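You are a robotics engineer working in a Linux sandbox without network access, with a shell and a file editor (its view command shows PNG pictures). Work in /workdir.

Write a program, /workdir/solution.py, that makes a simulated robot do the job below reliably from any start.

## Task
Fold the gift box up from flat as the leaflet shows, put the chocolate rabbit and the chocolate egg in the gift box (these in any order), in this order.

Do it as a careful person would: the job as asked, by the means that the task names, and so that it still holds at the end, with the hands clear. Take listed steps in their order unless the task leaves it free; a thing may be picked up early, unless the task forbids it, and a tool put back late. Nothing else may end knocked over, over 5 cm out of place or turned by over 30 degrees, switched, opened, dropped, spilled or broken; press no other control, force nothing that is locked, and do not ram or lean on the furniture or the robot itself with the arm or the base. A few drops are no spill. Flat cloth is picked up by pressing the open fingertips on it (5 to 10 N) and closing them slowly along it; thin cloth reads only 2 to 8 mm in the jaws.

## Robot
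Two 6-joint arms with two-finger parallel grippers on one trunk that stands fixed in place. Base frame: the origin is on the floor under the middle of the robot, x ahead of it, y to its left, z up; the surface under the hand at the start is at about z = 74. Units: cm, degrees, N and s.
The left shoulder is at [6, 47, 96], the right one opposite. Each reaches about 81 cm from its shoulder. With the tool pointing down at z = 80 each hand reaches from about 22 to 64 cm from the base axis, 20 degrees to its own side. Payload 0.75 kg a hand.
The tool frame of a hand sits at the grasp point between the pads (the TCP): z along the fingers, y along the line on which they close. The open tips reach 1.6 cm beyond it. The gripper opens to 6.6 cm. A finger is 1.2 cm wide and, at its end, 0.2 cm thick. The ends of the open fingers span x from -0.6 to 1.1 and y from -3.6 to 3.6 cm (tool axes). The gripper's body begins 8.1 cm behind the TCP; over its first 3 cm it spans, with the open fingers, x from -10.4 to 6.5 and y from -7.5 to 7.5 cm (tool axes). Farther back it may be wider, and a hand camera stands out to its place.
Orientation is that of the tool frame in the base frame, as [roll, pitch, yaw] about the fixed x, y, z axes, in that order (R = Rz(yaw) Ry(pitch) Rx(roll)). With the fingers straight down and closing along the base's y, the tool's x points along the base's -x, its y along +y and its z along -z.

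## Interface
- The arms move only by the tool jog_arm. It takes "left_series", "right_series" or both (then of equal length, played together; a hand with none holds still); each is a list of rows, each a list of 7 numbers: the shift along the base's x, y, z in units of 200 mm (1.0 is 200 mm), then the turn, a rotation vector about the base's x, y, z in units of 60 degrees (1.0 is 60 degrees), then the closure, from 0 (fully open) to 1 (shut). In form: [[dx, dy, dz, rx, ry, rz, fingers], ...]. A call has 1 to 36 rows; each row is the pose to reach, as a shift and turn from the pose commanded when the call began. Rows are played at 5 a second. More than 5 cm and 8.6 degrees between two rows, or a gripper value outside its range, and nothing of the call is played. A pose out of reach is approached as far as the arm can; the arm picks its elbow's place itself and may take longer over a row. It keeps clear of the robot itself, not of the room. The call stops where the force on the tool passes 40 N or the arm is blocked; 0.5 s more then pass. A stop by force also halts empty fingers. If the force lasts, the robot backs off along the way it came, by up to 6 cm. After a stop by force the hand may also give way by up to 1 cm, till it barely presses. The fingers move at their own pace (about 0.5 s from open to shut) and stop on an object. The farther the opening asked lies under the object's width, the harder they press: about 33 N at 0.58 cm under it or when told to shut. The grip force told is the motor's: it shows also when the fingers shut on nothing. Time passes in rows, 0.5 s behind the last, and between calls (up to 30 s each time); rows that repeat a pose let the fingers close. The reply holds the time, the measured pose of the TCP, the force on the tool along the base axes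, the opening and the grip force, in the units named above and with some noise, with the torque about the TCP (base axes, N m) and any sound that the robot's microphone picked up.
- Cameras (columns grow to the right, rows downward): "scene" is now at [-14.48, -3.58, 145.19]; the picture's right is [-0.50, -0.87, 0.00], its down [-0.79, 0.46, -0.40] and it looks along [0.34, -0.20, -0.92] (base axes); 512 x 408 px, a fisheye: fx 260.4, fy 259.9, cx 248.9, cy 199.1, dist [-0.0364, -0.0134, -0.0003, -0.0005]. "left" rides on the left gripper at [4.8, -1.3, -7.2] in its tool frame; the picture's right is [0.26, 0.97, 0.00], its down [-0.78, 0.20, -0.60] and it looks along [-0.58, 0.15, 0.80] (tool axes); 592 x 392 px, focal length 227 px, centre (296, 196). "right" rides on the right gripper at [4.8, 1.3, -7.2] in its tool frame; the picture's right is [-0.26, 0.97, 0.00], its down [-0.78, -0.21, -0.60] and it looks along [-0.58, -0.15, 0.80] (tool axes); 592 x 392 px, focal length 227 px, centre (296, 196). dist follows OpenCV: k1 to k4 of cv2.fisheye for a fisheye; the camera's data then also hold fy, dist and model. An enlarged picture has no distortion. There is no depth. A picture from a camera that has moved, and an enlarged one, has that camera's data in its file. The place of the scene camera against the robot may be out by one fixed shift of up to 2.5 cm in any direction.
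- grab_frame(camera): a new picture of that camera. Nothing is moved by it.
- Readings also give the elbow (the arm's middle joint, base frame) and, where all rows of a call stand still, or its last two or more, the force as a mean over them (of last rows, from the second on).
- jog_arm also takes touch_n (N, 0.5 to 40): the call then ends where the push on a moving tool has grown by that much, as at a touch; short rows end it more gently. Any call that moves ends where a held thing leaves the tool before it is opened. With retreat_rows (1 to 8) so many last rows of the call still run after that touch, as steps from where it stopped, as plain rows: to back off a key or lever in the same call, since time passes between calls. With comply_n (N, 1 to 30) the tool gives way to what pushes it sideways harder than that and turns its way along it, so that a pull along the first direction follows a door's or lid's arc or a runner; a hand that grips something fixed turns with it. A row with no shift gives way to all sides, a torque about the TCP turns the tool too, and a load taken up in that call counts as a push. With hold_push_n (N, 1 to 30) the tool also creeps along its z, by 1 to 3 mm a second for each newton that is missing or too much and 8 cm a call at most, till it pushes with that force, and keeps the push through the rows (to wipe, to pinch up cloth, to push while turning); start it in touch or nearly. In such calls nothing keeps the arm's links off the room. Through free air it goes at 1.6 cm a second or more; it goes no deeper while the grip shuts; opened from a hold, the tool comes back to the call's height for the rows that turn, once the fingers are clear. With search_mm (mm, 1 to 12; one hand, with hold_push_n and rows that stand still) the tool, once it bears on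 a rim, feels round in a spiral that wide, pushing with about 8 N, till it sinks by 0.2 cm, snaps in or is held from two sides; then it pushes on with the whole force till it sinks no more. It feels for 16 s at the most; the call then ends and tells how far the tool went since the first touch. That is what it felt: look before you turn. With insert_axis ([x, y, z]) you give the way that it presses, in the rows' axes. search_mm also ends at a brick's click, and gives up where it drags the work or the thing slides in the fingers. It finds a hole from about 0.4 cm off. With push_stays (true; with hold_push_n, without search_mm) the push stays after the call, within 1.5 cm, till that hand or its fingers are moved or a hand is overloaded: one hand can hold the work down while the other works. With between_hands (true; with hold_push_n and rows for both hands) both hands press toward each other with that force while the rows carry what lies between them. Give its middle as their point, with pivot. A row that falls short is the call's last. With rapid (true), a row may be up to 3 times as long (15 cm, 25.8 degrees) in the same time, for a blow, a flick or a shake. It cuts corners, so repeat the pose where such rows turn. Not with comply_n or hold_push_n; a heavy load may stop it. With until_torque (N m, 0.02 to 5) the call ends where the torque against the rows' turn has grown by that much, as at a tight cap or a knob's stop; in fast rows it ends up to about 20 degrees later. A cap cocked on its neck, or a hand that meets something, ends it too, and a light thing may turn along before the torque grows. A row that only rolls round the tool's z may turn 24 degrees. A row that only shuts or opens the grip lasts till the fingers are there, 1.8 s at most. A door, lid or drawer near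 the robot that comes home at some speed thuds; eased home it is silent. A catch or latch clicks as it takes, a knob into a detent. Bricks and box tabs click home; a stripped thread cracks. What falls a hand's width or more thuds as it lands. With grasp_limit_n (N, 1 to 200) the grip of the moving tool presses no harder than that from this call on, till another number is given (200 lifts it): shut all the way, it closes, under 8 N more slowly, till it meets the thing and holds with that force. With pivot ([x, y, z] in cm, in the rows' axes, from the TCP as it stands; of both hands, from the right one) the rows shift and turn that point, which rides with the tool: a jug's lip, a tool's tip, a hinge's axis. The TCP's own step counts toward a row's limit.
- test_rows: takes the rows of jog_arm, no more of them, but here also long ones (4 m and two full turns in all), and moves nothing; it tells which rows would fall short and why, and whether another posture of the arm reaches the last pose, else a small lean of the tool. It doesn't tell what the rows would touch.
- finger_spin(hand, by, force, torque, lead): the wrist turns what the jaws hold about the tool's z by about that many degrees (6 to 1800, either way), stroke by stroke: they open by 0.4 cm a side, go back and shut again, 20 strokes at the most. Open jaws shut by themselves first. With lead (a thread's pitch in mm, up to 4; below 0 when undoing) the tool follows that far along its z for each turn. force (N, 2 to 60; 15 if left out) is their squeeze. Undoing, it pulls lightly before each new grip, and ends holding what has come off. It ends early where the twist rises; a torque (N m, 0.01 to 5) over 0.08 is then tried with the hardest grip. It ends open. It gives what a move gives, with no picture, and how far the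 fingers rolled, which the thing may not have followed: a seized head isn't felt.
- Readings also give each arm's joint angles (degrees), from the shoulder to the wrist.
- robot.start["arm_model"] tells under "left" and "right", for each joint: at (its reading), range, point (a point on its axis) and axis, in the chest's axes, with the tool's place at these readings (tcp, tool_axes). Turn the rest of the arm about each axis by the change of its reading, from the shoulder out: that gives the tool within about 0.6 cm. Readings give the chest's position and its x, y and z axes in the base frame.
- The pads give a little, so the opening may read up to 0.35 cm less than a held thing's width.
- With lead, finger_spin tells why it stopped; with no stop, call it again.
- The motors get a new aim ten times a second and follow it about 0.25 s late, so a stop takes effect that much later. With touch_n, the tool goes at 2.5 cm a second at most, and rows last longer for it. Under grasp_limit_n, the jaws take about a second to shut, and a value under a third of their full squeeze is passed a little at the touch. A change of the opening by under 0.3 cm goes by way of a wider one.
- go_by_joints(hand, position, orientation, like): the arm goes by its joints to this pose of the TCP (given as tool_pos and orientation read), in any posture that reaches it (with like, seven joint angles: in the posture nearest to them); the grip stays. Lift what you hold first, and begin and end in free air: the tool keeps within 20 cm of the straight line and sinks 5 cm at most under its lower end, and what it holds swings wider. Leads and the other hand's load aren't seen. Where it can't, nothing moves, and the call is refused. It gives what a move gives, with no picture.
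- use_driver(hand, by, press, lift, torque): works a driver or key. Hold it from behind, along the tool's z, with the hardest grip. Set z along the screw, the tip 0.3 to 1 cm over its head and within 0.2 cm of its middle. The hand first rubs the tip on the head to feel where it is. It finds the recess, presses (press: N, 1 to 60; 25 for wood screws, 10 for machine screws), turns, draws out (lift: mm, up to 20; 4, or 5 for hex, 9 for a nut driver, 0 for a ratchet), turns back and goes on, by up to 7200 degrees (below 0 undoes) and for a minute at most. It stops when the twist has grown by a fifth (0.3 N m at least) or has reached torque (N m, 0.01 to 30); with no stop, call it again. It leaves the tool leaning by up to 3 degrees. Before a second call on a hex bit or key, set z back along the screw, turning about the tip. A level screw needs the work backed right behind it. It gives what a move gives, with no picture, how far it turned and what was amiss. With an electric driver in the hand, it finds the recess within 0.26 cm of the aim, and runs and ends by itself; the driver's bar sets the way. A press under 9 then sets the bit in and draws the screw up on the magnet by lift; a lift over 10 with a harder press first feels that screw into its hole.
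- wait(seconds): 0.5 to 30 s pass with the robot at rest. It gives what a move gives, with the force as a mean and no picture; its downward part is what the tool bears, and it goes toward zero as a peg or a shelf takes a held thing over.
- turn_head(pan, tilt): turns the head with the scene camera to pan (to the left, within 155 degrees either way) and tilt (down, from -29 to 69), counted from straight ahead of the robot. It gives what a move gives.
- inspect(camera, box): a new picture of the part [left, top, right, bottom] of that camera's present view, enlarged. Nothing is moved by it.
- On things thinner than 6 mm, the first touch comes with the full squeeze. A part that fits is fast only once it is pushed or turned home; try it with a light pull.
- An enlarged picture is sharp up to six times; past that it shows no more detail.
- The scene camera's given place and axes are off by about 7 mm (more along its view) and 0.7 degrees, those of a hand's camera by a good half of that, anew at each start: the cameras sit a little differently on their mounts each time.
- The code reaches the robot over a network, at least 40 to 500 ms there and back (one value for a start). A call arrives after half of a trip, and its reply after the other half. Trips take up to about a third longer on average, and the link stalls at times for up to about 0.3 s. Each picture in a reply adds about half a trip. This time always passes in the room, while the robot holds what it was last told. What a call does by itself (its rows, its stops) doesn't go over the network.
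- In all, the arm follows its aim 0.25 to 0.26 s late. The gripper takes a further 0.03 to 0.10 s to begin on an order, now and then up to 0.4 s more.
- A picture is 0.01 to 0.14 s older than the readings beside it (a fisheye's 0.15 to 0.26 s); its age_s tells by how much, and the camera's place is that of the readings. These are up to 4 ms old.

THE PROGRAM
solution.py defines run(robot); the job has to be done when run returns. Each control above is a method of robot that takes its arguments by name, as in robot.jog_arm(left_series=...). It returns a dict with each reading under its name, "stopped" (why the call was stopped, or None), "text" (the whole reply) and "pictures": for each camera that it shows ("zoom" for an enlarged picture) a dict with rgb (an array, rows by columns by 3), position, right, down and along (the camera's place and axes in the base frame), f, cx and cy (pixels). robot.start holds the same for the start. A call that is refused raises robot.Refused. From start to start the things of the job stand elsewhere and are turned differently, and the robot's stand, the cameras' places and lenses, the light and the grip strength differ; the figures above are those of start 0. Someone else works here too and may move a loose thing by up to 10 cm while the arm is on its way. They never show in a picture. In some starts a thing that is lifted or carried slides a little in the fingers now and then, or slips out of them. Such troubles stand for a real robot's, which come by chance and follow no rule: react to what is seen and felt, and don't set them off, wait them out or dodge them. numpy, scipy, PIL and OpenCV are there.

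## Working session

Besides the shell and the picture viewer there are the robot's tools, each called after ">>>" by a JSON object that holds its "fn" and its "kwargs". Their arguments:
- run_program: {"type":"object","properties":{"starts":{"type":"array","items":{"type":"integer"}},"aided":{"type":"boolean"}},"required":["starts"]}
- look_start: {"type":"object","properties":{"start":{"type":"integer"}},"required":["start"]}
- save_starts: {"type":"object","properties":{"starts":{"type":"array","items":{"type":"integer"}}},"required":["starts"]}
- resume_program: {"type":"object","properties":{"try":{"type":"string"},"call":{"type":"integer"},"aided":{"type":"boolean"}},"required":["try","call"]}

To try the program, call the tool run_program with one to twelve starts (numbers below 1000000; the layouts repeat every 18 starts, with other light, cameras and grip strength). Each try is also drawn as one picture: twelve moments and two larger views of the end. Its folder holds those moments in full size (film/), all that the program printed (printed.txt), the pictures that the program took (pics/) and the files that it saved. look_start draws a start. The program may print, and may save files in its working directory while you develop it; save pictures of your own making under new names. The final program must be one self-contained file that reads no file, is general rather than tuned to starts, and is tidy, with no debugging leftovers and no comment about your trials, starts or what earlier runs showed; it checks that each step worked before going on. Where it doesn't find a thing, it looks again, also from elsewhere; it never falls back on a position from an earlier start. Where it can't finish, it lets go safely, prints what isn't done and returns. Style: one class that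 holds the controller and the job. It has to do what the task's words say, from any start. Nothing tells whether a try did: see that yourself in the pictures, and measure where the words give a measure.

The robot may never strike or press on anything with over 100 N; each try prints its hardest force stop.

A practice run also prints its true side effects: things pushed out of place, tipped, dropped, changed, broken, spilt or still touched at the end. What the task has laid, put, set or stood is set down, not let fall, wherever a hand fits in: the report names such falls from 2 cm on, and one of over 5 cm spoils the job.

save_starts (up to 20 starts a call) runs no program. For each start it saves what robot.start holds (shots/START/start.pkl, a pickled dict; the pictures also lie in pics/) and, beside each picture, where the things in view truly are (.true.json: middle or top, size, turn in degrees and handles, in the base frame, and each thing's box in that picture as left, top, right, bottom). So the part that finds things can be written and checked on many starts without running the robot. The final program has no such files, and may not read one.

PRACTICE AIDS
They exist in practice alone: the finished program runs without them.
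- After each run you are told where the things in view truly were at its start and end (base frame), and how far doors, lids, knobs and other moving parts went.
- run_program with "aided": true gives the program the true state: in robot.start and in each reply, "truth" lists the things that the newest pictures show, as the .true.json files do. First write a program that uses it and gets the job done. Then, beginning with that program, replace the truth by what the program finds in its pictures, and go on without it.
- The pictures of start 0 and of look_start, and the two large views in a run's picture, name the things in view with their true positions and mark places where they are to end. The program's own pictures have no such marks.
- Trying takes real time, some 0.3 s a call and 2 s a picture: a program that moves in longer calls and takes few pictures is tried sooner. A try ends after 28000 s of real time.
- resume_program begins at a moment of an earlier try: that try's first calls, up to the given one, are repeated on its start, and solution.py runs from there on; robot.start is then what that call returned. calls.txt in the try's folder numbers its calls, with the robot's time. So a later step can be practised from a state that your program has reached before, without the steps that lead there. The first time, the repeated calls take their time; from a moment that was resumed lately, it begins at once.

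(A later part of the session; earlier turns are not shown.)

```bash
cd /workdir && ls dev && wc -l dev/*.py && cat dev/p1_head.py
```

```text
c1.py
e1.py
e2.py
e3.py
e4.py
e5.py
e6.py
e7.py
e8.py
e9.py
id.py
id2.py
lib.py
mont.py
p1_head.py
p3_motion.py
show.sh
sk.py
sk_064.py
top.py
vis.py
wrap.py
   15 dev/c1.py
   14 dev/e1.py
   15 dev/e2.py
   15 dev/e3.py
   14 dev/e4.py
   15 dev/e5.py
   15 dev/e6.py
    5 dev/e7.py
   15 dev/e8.py
   13 dev/e9.py
   33 dev/id.py
   30 dev/id2.py
  215 dev/lib.py
   16 dev/mont.py
  238 dev/p1_head.py
  378 dev/p3_motion.py
  262 dev/sk.py
  262 dev/sk_064.py
   21 dev/top.py
   62 dev/vis.py
   78 dev/wrap.py
 1731 total
"""Folds a roll-end gift box from its flat blank and puts a chocolate egg and rabbit into it.

Lengths are in cm, angles in degrees, forces in N. A hand is named by its side k: +1 left, -1 right.
The box frame lies in the middle of the box's floor, z counted from the table. Each hand sees it
in its own coordinates: y points to the end that this hand folds and x to the long wall that it
folds (the left hand takes the back wall), so one description of a move serves both hands.
A hand's attitude is (lean toward x, lean toward y, spin); at spin 0 the jaws close along y.
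"""
import re
from types import SimpleNamespace

import cv2
import numpy as np
from scipy import ndimage
from scipy.optimize import least_squares
from scipy.spatial.transform import Rotation

LEFT, RIGHT = 1, -1
SIDES = (LEFT, RIGHT)
NAMES = {LEFT: "left", RIGHT: "right"}
X, Y, Z = np.eye(3)
DOWN = np.diag([-1.0, 1.0, -1.0])
TABLE = 74.0
DECK = 17.3  # the hands must stay ahead of the robot's own deck
OPEN = 6.6

# The arms: driven joints, their friction band (deg), stiffness (N m / deg) and give under gravity.
JOINTS = [0, 1, 3, 4, 5, 6]
BAND = np.array([0.2, 1.2, 0.46, 0.15, 0.15, 0.15])
STIFFNESS = np.array([3.0, 3.5, 5.2, 1.0, 1.3, 0.7])
SAG = np.array([0.0, 3.24, 0.72, 8.0, 3.7, 0.0])
AT_REST = np.array([0.0, 0.35, 0.0, 0.0, 0.0, 0.0])
TIP = (0.25, 0.0, 1.6)  # the point between the fingertips, in tool axes

# The blank.
CARD = 0.3
HALF_WIDTH, HALF_LENGTH, WALL = 6.15, 9.3, 4.85
TOP_HINGE, FLAP_EDGE = 14.15, 19.35
DOTS = np.array([[(1.5 - j) * 2.715 + 0.33 * (-1) ** i, (2.5 - i) * 2.67, CARD]
                 for i in range(6) for j in range(4)])
PINK_DOTS = np.array([(i + j) % 3 == 1 for i in range(6) for j in range(4)])

# The box is folded here, where both hands reach all of it.
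WORK_X, WORK_Y = 36.5, 4.0
UPRIGHT, RESTING, HOLDING = (0, 0, 0), (0, 22, 0), (0, 22, 90)


def sin(angle):
    return np.sin(np.radians(angle))


def cos(angle):
    return np.cos(np.radians(angle))


def turn(vector):
    """The rotation matrix of a rotation vector in degrees."""
    return Rotation.from_rotvec(np.radians(vector)).as_matrix()


def turn_of(matrix):
    return np.degrees(Rotation.from_matrix(matrix).as_rotvec())


def oriented(tilt, spin):
    """A tool that points down, spun about the vertical and then tilted."""
    return turn(tilt) @ turn(Z * spin) @ DOWN


def tilt_and_spin(axes):
    hinge = np.cross(-Z, axes[:, 2])
    size = np.linalg.norm(hinge)
    tilt = hinge / max(size, 1e-9) * np.degrees(np.arctan2(size, -axes[2, 2]))
    return tilt, turn_of(turn(-tilt) @ axes @ DOWN)[2]


# ---------------------------------------------------------------- the arms

def forward(arm, q):
    """The TCP, the tool's axes and the Jacobian (per degree) at the joint angles q."""
    axes, shift, hinges, points = np.eye(3), np.zeros(3), [], []
    for axis, point, angle in zip(arm.axis, arm.point, q - arm.at):
        hinges.append(axes @ axis)
        points.append(axes @ point + shift)
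        step = turn(axis * angle)
        shift = axes @ (point - step @ point) + shift
        axes = axes @ step
    tcp = axes @ arm.tcp + shift
    hinges = np.array(hinges)
    sweep = np.radians(np.cross(hinges, tcp - np.array(points)))
    return tcp, axes @ arm.axes, np.vstack([sweep.T, hinges.T])


def inverse(arm, tcp, axes, q):
    """The joint angles near q for a pose, and whether the arm can take it."""
    q = np.array(q, float)
    for _ in range(40):
        now, now_axes, jacobian = forward(arm, q)
        miss = np.r_[tcp - now, turn_of(axes @ now_axes.T)]
        if np.abs(miss).max() < 1e-3:
            return q, bool(np.all((q > arm.range[:, 0] + 1) & (q < arm.range[:, 1] - 1)))
        step = np.linalg.solve(jacobian.T @ jacobian + 1e-5 * np.eye(6), jacobian.T @ miss)
        q += step * min(1, 20 / np.abs(step).max())
    return q, False


def sag(arm, q):
    """How far each joint gives under the arm's weight."""
    _, axes, jacobian = forward(arm, q)
    lever = np.cross(jacobian[3:].T, 0.014 * axes[:, 0] - 0.155 * axes[:, 2])[:, 2]
    return (0.573 * jacobian[2] + lever) * SAG


def hand_shape(opening):
    """Points on the rail, motor, camera, wrist and fingers of a hand, in tool axes."""
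    parts = [(-2.6, 2.6, -7.6, 7.6, -11.5, -7.0), (-10.6, -2.6, -2.3, 2.3, -13.0, -8.0),
             (2.6, 6.5, -2.6, 2.6, -8.8, -5.8), (-2.8, 2.8, -3.0, 3.0, -22.0, -11.0)]
    half = opening / 2
    for back, front, wide, thick in ((-7.0, -3.0, 1.7, 2.8), (-3.0, -0.7, 1.3, 1.9), (-0.7, 1.6, 0.9, 0.8)):
        parts += [(-wide, wide, half, half + thick, back, front), (-wide, wide, -half - thick, -half, back, front)]
    grids = [np.meshgrid(*[np.linspace(low, high, int((high - low) / 2.5) + 2)
                           for low, high in np.reshape(part, (3, 2))]) for part in parts]
    return np.vstack([np.stack(grid, -1).reshape(-1, 3) for grid in grids])


# ---------------------------------------------------------------- the cameras

def camera_axes(picture):
    return np.array([picture["right"], picture["down"], picture["along"]])


def project(picture, points):
    """The pixels at which a picture shows points of the base frame."""
    x, y, z = np.moveaxis((np.asarray(points, float) - picture["position"]) @ camera_axes(picture).T, -1, 0)
    if picture.get("model") == "fisheye":
        radius = np.hypot(x, y) + 1e-9
        angle = np.arctan2(radius, z)
        scale = angle * np.polyval([*picture["dist"][::-1], 1], angle ** 2) / radius
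    else:
        scale = 1 / np.maximum(z, 0.1)
    return np.stack([picture["cx"] + picture["f"] * scale * x,
                     picture["cy"] + picture.get("fy", picture["f"]) * scale * y], -1) - 0.5


def on_level(picture, pixels, height):
    """Where the rays through pixels of an undistorted picture meet a level above the table."""
    flat = (np.asarray(pixels, float) + 0.5 - [picture["cx"], picture["cy"]]) / picture["f"]
    rays = np.concatenate([flat, np.ones_like(flat[..., :1])], -1) @ camera_axes(picture)
    length = (TABLE + height - picture["position"][2]) / np.minimum(rays[..., 2], -1e-3)
    return picture["position"] + rays * length[..., None]


def sample(picture, layer, points):
    """The values of a layer of a picture at points of the base frame; NaN outside of it."""
    u, v = np.moveaxis(project(picture, points), -1, 0)
    return ndimage.map_coordinates(layer.astype(np.float32), [v, u], order=1, cval=np.nan)


def colours(picture, blur=0.8):
    return cv2.GaussianBlur(picture["rgb"].astype(np.float32), (0, 0), blur).transpose(2, 0, 1) + 1


def card_mask(picture):
    red, green, blue = colours(picture)
    return (blue < 0.66 * green) & (red > 0.9 * green) & (red < 1.75 * green) & (green > 22)


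def dot_blobs(picture):
    """The pixels of the round holes in the card's colour, and which of them are pink."""
    labels, _ = ndimage.label(~card_mask(picture))
    rim = np.r_[labels[0], labels[-1], labels[:, 0], labels[:, -1]]
    pixels, pink = [], []
    for label, (rows, columns) in ndimage.value_indices(labels, ignore_value=0).items():
        if not 12 < len(rows) < 3000 or label in rim:
            continue
        blob = np.c_[columns, rows]
        small, large = np.sqrt(np.linalg.eigvalsh(np.cov(on_level(picture, blob, CARD)[:, :2].T)).clip(0))
        if small > 0.16 and large < min(0.46, 1.8 * small):
            red, green, _ = np.median(picture["rgb"][rows, columns], 0)
            pixels.append(blob.mean(0))
            pink.append(red > 1.38 * green)
    return np.reshape(pixels, (-1, 2)), np.array(pink, bool)


def find_dots(picture):
    """The pixels of the dots on the box's floor and their places in the box frame, or None."""
    pixels, pink = dot_blobs(picture)
    if len(pixels) < 7:
        return None
    seen = on_level(picture, pixels, CARD) @ [1, 1j, 0]
    best, placed = 0, None
    for yaw in np.radians(np.arange(-90, 90, 3)):
        pattern = DOTS @ [1, 1j, 0] * np.exp(1j * yaw)
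        middles = (seen[:, None] - pattern)[pink[:, None] == PINK_DOTS]
        apart = np.abs(middles[:, None] - middles)
        votes = np.clip(1 - (apart / 0.8) ** 2, 0, 1).sum(1)
        if votes.max() > best:
            best, placed = votes.max(), pattern + middles[apart[votes.argmax()] < 0.55].mean()
    misses = np.abs(seen[:, None] - placed)
    good = misses.min(1) < 0.8
    if best < 5.5 or good.sum() < max(7, 0.6 * len(seen)):
        return None
    return pixels[good], DOTS[misses.argmin(1)[good]]


def floor_pose(picture, pixels, dots):
    """The middle and yaw of the box's floor, and how much too large the picture shows it."""
    seen, pattern = on_level(picture, pixels, CARD) @ [1, 1j, 0], dots @ [1, 1j, 0]
    weights = np.ones(len(seen))
    for _ in range(4):
        factor, middle = np.linalg.lstsq(np.c_[pattern, np.ones(len(seen))] * weights[:, None],
                                         seen * weights, rcond=None)[0]
        weights = 1 / np.maximum(np.abs(factor * pattern + middle - seen), 0.05)
    return np.array([middle.real, middle.imag, TABLE]), np.degrees(np.angle(factor)), abs(factor)


def moved_camera(picture, shift, rotation=(0, 0, 0)):
    right, down, along = camera_axes(picture) @ turn(rotation).T
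    return dict(picture, position=picture["position"] + shift, right=right, down=down, along=along)


def find_leaflet(picture):
    """The middle and yaw of the leaflet's foot: a long straight step from blue mat to white board."""
    red, green, blue = colours(picture)
    blueness, card = np.log(blue / red), card_mask(picture)
    depth, width = np.arange(36, 76, 0.25), np.arange(-50, 50, 0.5)
    best, found = 0, None
    for yaw in np.arange(-30, 31, 1.0):
        grid = np.stack(np.broadcast_arrays(depth[:, None], width, TABLE), -1) @ turn(Z * yaw).T
        tone, light, yellow = (sample(picture, layer, grid) for layer in (blueness, green, card))
        near, far = slice(0, -5), slice(5, None)
        step = np.clip(np.nan_to_num(tone[near] - tone[far]) - 0.1, 0, 0.2) / 0.2
        step *= (light[far] > 0.8 * light[near]) & (yellow[near] < 0.5) & (yellow[far] < 0.5)
        score = ndimage.uniform_filter(step, (4, 84), mode="constant")
        if score.max() > best:
            row, column = np.unravel_index(score.argmax(), score.shape)
            best, found = score.max(), (grid[row + 2, column], yaw)
    return found if best > 0.35 else None
```

```bash
cd /workdir && cat dev/p3_motion.py
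```

```text
class GiftBoxRobot:
    """The controller of the two arms and the job."""

    def __init__(self, robot):
        self.robot = robot
        self.reading = robot.start
        self.hands = {k: self.new_hand(NAMES[k]) for k in SIDES}
        self.scene = None  # the scene camera's data with the head turned to the work
        self.scene_shift = np.zeros(3)
        self.picture = None  # the newest close picture of the box
        self.middle, self.yaw = np.array([WORK_X, 0.0, TABLE]), 0.0
        self.leaflet = None
        self.clicks = 0
        self.done = []
        self.resync()

    # ------------------------------------------------------------ moving the arms

    def new_hand(self, name):
        model, chest = self.reading["arm_model"][name], np.array(self.reading["chest position"])
        axis = np.array(model["axis"])[JOINTS]
        u, _, v = np.linalg.svd(np.array(model["tool_axes"]).T)
        arm = SimpleNamespace(at=np.array(model["at"])[JOINTS], range=np.array(model["range"])[JOINTS],
                              point=np.array(model["point"])[JOINTS] + chest, tcp=model["tcp"] + chest,
                              axis=axis / np.linalg.norm(axis, axis=1, keepdims=True), axes=u @ v)
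        return SimpleNamespace(name=name, arm=arm, point=TIP, opening=OPEN, bias=np.zeros(6),
                               twist=np.eye(3), mount=np.zeros(3), mount_turn=np.zeros(3))

    def call(self, control, **arguments):
        reply = getattr(self.robot, control)(**arguments)
        self.reading = {**self.reading, **reply}
        self.clicks += sum(line.count("click") for line in reply["text"].splitlines() if line.startswith("heard"))
        return reply

    def read_pose(self, k):
        name = NAMES[k]
        axes = Rotation.from_euler("xyz", self.reading[name + "_orientation"], degrees=True).as_matrix()
        return np.array(self.reading[name + "_tool_pos"]), axes

    def read_joints(self, k):
        guess = np.array(self.reading[NAMES[k] + "_joint angles"])[JOINTS]
        return inverse(self.hands[k].arm, *self.read_pose(k), guess)[0]

    def width(self, k):
        return self.reading[NAMES[k] + "_grip_width"]

    def tip(self, k):
        """Where the hand's working point has got to."""
        tcp, axes = self.read_pose(k)
        return tcp + axes @ self.hands[k].twist @ self.hands[k].point

    def aim(self, k):
        """Where the hand's working point is meant to be."""
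        hand = self.hands[k]
        return hand.tcp + hand.axes @ hand.point

    def rest_command(self, k):
        """The command that the robot holds after it has stopped a call."""
        arm, q = self.hands[k].arm, self.read_joints(k)
        return forward(arm, q + sag(arm, q) + BAND * AT_REST)[:2]

    def resync(self):
        """Go on from where the hands are."""
        for k, hand in self.hands.items():
            hand.tcp, axes = self.read_pose(k)
            hand.axes, hand.q, hand.sent = axes @ hand.twist, self.read_joints(k), self.rest_command(k)
            hand.drag, hand.push = AT_REST.copy(), np.zeros(3)

    def plan(self, k, way, step, degrees):
        """Fine steps (TCP, axes, opening) through waypoints (point, axes, opening); None keeps a value."""
        hand = self.hands[k]
        point, (tilt, spin), opening = self.aim(k), tilt_and_spin(hand.axes), hand.opening
        steps = []
        for waypoint in way:
            target, axes, width = (*waypoint, None, None)[:3]
            target = point if target is None else np.asarray(target, float)
            new_tilt, new_spin = (tilt, spin) if axes is None else tilt_and_spin(axes)
            opening = opening if width is None else width
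            angle = np.hypot(np.linalg.norm(new_tilt - tilt), new_spin - spin)
            count = max(1, int(np.ceil(max(np.linalg.norm(target - point) / step, angle / degrees) - 1e-6)))
            for part in np.arange(1, count + 1) / count:
                axes = oriented(tilt + (new_tilt - tilt) * part, spin + (new_spin - spin) * part)
                steps.append((point + (target - point) * part - axes @ hand.point, axes, opening))
            point, tilt, spin = target, new_tilt, new_spin
        return steps

    def commands(self, k, steps, pushes, loading):
        """What to ask of the soft joints so that the hand follows the steps and exerts the pushes.

        Each joint is led by its sag, by its friction band in the way it moves (or, when loading,
        in the way it pushes) and by the torque that the push needs.
        """
        hand, rows = self.hands[k], []
        for (tcp, axes, opening), push in zip(steps, pushes):
            q, reached = inverse(hand.arm, tcp, axes @ hand.twist.T, hand.q)
            if not reached:
                self.resync()
                raise RuntimeError(f"the {hand.name} hand does not reach that far")
            jacobian = forward(hand.arm, q)[2]
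            lever = 0.573 * jacobian[:3] + np.cross(jacobian[3:].T, axes @ hand.point / 100).T
            strain = lever.T @ push / STIFFNESS
            hand.drag = np.clip(strain / 0.2 if loading else hand.drag + (q - hand.q) / 0.08, -1, 1)
            hand.q, hand.tcp, hand.axes, hand.push = q, tcp, axes, push
            lead = sag(hand.arm, q) + BAND * hand.drag + hand.bias + strain
            rows.append((*forward(hand.arm, q + lead)[:2], opening))
        return rows

    def within_limits(self, series):
        """The same series with rows put in wherever a step is longer than the robot takes."""
        last = {k: self.hands[k].sent for k in series}
        result = {k: [] for k in series}
        for rows in zip(*series.values()):
            moves = {k: (row[0] - last[k][0], turn_of(row[1] @ last[k][1].T)) for k, row in zip(series, rows)}
            count = max(int(max(np.linalg.norm(shift) / 4.8, np.linalg.norm(angle) / 8.3)) + 1
                        for shift, angle in moves.values())
            for (k, (shift, angle)), row in zip(moves.items(), rows):
                result[k] += [(last[k][0] + shift * part, turn(angle * part) @ last[k][1], row[2])
                              for part in np.arange(1, count + 1) / count]
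                last[k] = row
        return result

    def play(self, series, **options):
        """Send series of commands to the robot; raises RuntimeError if it stops short of their end."""
        slips = 0
        while any(series.values()):
            series = self.within_limits(series)
            rows = {NAMES[k] + "_series": [
                [*map(float, (tcp - self.hands[k].sent[0]) / 20),
                 *map(float, turn_of(axes @ self.hands[k].sent[1].T) / 60), float(1 - opening / OPEN)]
                for tcp, axes, opening in series[k][:36]] for k in series}
            reply = self.call("jog_arm", **rows, **options)
            stop, played = reply["stopped"], 36
            if stop and "held thing" in stop and slips < 4:
                # Card that shifts in the jaws ends the call like this: take the rows up again.
                slips, row = slips + 1, re.search(r"row (\d+)", stop)
                played, count = max(0, int(row.group(1)) - 2) if row else 0, len(next(iter(series.values())))
                for k, hand in self.hands.items():
                    series.setdefault(k, [(*hand.sent, hand.opening)] * count)
                    hand.sent = self.rest_command(k)
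            else:
                for k in series:
                    *self.hands[k].sent, self.hands[k].opening = series[k][:played][-1]
                if stop or "short" in reply["text"]:
                    self.resync()
                    raise RuntimeError(stop or "a hand fell short of its pose")
            series = {k: commands[played:] for k, commands in series.items()}

    def drive(self, ways, pushes=None, step=2.5, degrees=5.5, dwell=0, loading=False, free=False, **options):
        """Move hands along ways in the base frame while their pushes change to the given ones.

        A push is one force, reached at the end, or a force for each step.
        Moves through free air also correct the joints' remaining offsets.
        """
        series, before = {}, {k: self.hands[k].q for k in ways}
        for k, way in ways.items():
            steps = self.plan(k, way, step, degrees)
            steps += steps[-1:] * (2 if free else dwell)
            old = self.hands[k].push
            new = np.asarray((pushes or {}).get(k, old), float)
            if new.ndim == 1:
                new = np.linspace(old, new, len(steps) + 1)[1:]
            series[k] = self.commands(k, steps, [*new, *[new[-1]] * len(steps)], loading)
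        count = max(map(len, series.values()))
        self.play({k: rows + rows[-1:] * (count - len(rows)) for k, rows in series.items()}, **options)
        for k in ways if free else ():
            hand = self.hands[k]
            moved = (np.abs(hand.drag) > 0.99) & ((hand.q - before[k]) * hand.drag > 0.4)
            hand.bias = hand.bias + 0.25 * moved * np.clip(hand.q - self.read_joints(k), -1, 1)

    def set_jaws(self, k, opening, rows=3, **options):
        self.drive({k: [(None, None, opening)] * rows}, **options)

    # ------------------------------------------------------------ moving about the box

    def own_axes(self, k):
        return turn(Z * self.yaw) * [k, k, 1]

    def spot(self, k, *place):
        return self.middle + self.own_axes(k) @ place

    def own(self, k, point):
        return (point - self.middle) @ self.own_axes(k)

    def facing(self, k, lean_x, lean_y, spin):
        return turn(Z * self.yaw) @ turn(Y * k * lean_x) @ turn(-X * k * lean_y) @ turn(Z * k * spin) @ DOWN

    def way(self, k, *points):
        """Waypoints from points (x, y, z[, attitude[, opening]]) in the hand's own coordinates."""
        points = [(*point, None, None) for point in points]
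        return [(self.spot(k, *p[:3]), p[3] and self.facing(k, *p[3]), p[4]) for p in points]

    def work(self, k, *points, push=None, brace=None, **options):
        """Move one hand in its own coordinates; brace is a new push for the other hand, in that one's."""
        ways, pushes = {k: self.way(k, *points)}, {}
        if push is not None:
            pushes[k] = np.array(push) @ self.own_axes(k).T
        if brace is not None:
            ways[-k], pushes[-k] = [(None,)] * min(3, len(points)), self.own_axes(-k) @ brace
        self.drive(ways, pushes, **options)

    def line_up(self, k, attitude, opening=OPEN):
        """Turn the working hand to an attitude and the other one to hold the box, both well above it."""
        for hand in self.hands.values():
            hand.point = TIP
        self.drive({k: self.way(k, (0, 15, 11, attitude, opening)), -k: self.way(-k, (0, 11, 11, HOLDING, 0))},
                   degrees=7)

    def hold(self, k, x, y, force=17, lean=0):
        """Pin the card to the table with the shut fingers."""
        self.work(k, (x, y, 8, (lean, *HOLDING[1:])), (x, y, 1.5), free=True)
        self.work(k, (x, y, CARD), step=0.5)
        self.drive({k: [(None,)] * 5}, {k: -force * Z}, loading=True)
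        self.hands[k].drag = np.zeros(6)
        self.drive({k: [(None,)]})

    def feel_table(self, k, x, y):
        """Set the working fingertip on the table; gives the height that it reads there."""
        self.work(k, (x, y, 0), step=0.5)
        self.drive({k: [(None,)] * 3}, {k: -4 * Z}, loading=True)
        hand, height = self.hands[k], self.tip(k)[2] - TABLE
        hand.tcp = hand.tcp + height * Z
        hand.q = inverse(hand.arm, hand.tcp, hand.axes @ hand.twist.T, hand.q)[0]
        return height

    def rise(self, height):
        """Take the pushes off and lift the hands straight up."""
        ways = {k: [(None,)] * 2 for k in SIDES}
        if any(hand.push.any() for hand in self.hands.values()):
            self.drive(ways, {k: np.zeros(3) for k in SIDES})
        ways = {k: [(self.aim(k) + Z * (TABLE + height - self.aim(k)[2]),)] for k in SIDES
                if self.aim(k)[2] < TABLE + height - 0.5}
        if ways:
            self.drive(ways)

    def stand_by(self):
        """Let go of the box and rest the hands beside it, where they hide nothing of it."""
        self.rise(9)
        ways = {}
        for k, hand in self.hands.items():
            hand.point = TIP
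            x, y, z = self.own(k, self.aim(k))
            ways[k] = self.way(k, (x / 2, max(y, 13), max(z, 12))) + [
                (np.array([WORK_X, WORK_Y + 21 * k, TABLE + 14]), oriented(-X * k * RESTING[1], 0))]
        self.drive(ways, step=3.5, degrees=7)

    def stand_aside(self):
        """Hold the hands high and wide apart, so that the scene camera sees the whole mat."""
        for hand in self.hands.values():
            hand.point = TIP
        self.rise(14)
        self.drive({k: [(np.array([33, 39 * k, TABLE + 27]), DOWN)] for k in SIDES}, step=3.5, degrees=7)

    def leaflet_gap(self, points):
        """How far points stay from the leaflet: a board 42 cm wide that leans back from its foot."""
        if self.leaflet is None:
            return np.inf
        foot, yaw = self.leaflet
        x, y, z = ((np.asarray(points) - foot) @ turn(Z * yaw)).T
        return np.max([z * sin(19) - x * cos(19), np.abs(y) - 21.5, z - 27, x - 20], 0).min()

    def clearance(self, k, point, axes, opening):
        """The room that a hand with its tips at a point has from deck and leaflet; -inf out of its reach."""
        hand, tcp = self.hands[k], point - axes @ TIP
        toward = tcp - hand.arm.point[0]
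        heading = np.degrees(np.arctan2(toward[1], toward[0]))
        q, reached = inverse(hand.arm, tcp, axes, [-heading, 25, 70, 0, 80, tilt_and_spin(axes)[1] - heading])
        if not reached or q[2] < 22 or np.abs(q[3:]).max() > 165:
            return -np.inf
        points = tcp + hand_shape(opening) @ axes.T
        return min(points[:, 0].min() - DECK, self.leaflet_gap(points))

    # ------------------------------------------------------------ looking

    def zoom(self, middle, reach):
        """An enlarged scene picture of the table within a reach (along x, along y) of a point."""
        corners = [[middle[0] + a * reach[0], middle[1] + b * reach[1], TABLE + z]
                   for a in (-1, 0, 1) for b in (-1, 0, 1) for z in (0, 6)]
        pixels = project(moved_camera(self.scene, self.scene_shift), corners).clip(0, self.scene["rgb"].shape[1::-1])
        box = [int(value) for value in (*pixels.min(0), *pixels.max(0))]
        return moved_camera(self.call("inspect", camera="scene", box=box)["pictures"]["zoom"], self.scene_shift)

    def hand_picture(self, k):
        """A picture of the hand's camera, with the camera's place set right."""
        hand = self.hands[k]
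        picture = self.call("grab_frame", camera=hand.name)["pictures"][hand.name]
        tcp, axes = self.read_pose(k)
        rotation, tip = axes @ hand.mount_turn, tcp + axes @ TIP
        arm = picture["position"] - tip
        return moved_camera(picture, turn(rotation) @ arm - arm + axes @ hand.mount, rotation)

    def spot_box(self, near):
        """Look for the box's floor near a place; gives the scale at which it shows, or None."""
        for _ in range(2):
            picture = self.zoom(near, (13, 22))
            dots = find_dots(picture)
            if dots is None:
                return None
            self.middle, self.yaw, scale = floor_pose(picture, *dots)
            self.picture = picture
            if np.linalg.norm(self.middle[:2] - near[:2]) < 3:
                break
            near = self.middle
        return scale

    def locate_box(self):
        """Measure where the box lies; if it is not where it was, search the mat with the hands aside."""
        scale = self.spot_box(self.middle)
        if scale is None:
            self.stand_aside()
            for near in (self.middle, *[np.array([x, y]) for x in (34, 50) for y in (0, -22, 22)]):
                scale = scale or self.spot_box(near)
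        if scale is None:
            raise RuntimeError("the box is nowhere to be seen")
        return scale

    def survey(self):
        """Find the box and the leaflet."""
        self.rise(29)
        self.stand_aside()
        self.call("turn_head", pan=0, tilt=55)
        self.scene = self.call("grab_frame", camera="scene")["pictures"]["scene"]
        self.scene_shift[2] = (self.scene["position"][2] - TABLE) * (1 / self.locate_box() - 1)
        self.locate_box()
        for reach in ((17, 40), (22, 48)):
            self.leaflet = self.leaflet or find_leaflet(self.zoom((56, 0), reach))

    def view_errors(self, k):
        """For views of the dots at three spins: tool axes, and how the tips' place and the axes are off."""
        errors = []
        for spin in (90, 0, -90):
            views = [(self.middle + [x, k * y, 10], oriented(-X * k * lean, k * spin))
                     for y, lean in ((2, 22), (6, 22), (9, 30), (13, 32), (17, 32)) for x in (0, -3, 3, -7, 7)]
            view = next((view for view in views if self.clearance(k, *view, OPEN) > 1), None)
            if view is None:
                continue
            self.drive({k: [(view[0] + 3 * Z, view[1], OPEN), view]}, step=3.5, degrees=7, free=True)
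            picture = self.hand_picture(k)
            found = find_dots(picture)
            if found is None:
                continue
            pixels, dots = found[0], self.middle + found[1] @ turn(Z * self.yaw).T
            fit = least_squares(lambda x: (project(moved_camera(picture, x[:3], x[3:]), dots) - pixels).ravel(),
                                np.zeros(6), loss="soft_l1", f_scale=0.5)
            arm = self.tip(k) - picture["position"]
            shift = fit.x[:3] + turn(fit.x[3:]) @ arm - arm
            if np.std(fit.fun) < 1.5 and np.linalg.norm(shift) < 5:
                errors.append((self.read_pose(k)[1], shift, fit.x[3:]))
        return errors

    def calibrate(self):
        """Tie the cameras to the arms by the dots.

        What stays the same as a hand spins is the scene camera's error; what spins with it is
        that of the hand's camera and wrist.
        """
        offsets = []
        for k, hand in self.hands.items():
            for _ in range(3):
                errors = self.view_errors(k)
                self.stand_aside()
                seen = self.middle
                self.locate_box()
                if len(errors) >= 2 and np.linalg.norm(self.middle - seen) < 0.3:
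                    break
            else:
                raise RuntimeError(f"the {hand.name} hand's camera does not see the box")
            equations = np.vstack([np.c_[np.eye(3)[:, :2], axes] for axes, _, _ in errors])
            solution = np.linalg.lstsq(equations, np.hstack([shift for _, shift, _ in errors]), rcond=None)[0]
            offsets.append(np.r_[solution[:2], 0])
            hand.mount = solution[2:]
            hand.mount_turn = np.mean([rotation @ axes for axes, _, rotation in errors], 0)
            hand.twist = turn(Z * hand.mount_turn[2])
        offset = np.mean(offsets, 0)
        self.scene_shift, self.middle = self.scene_shift - offset, self.middle - offset
        if self.leaflet:
            self.leaflet = self.leaflet[0] - offset, self.leaflet[1]
```

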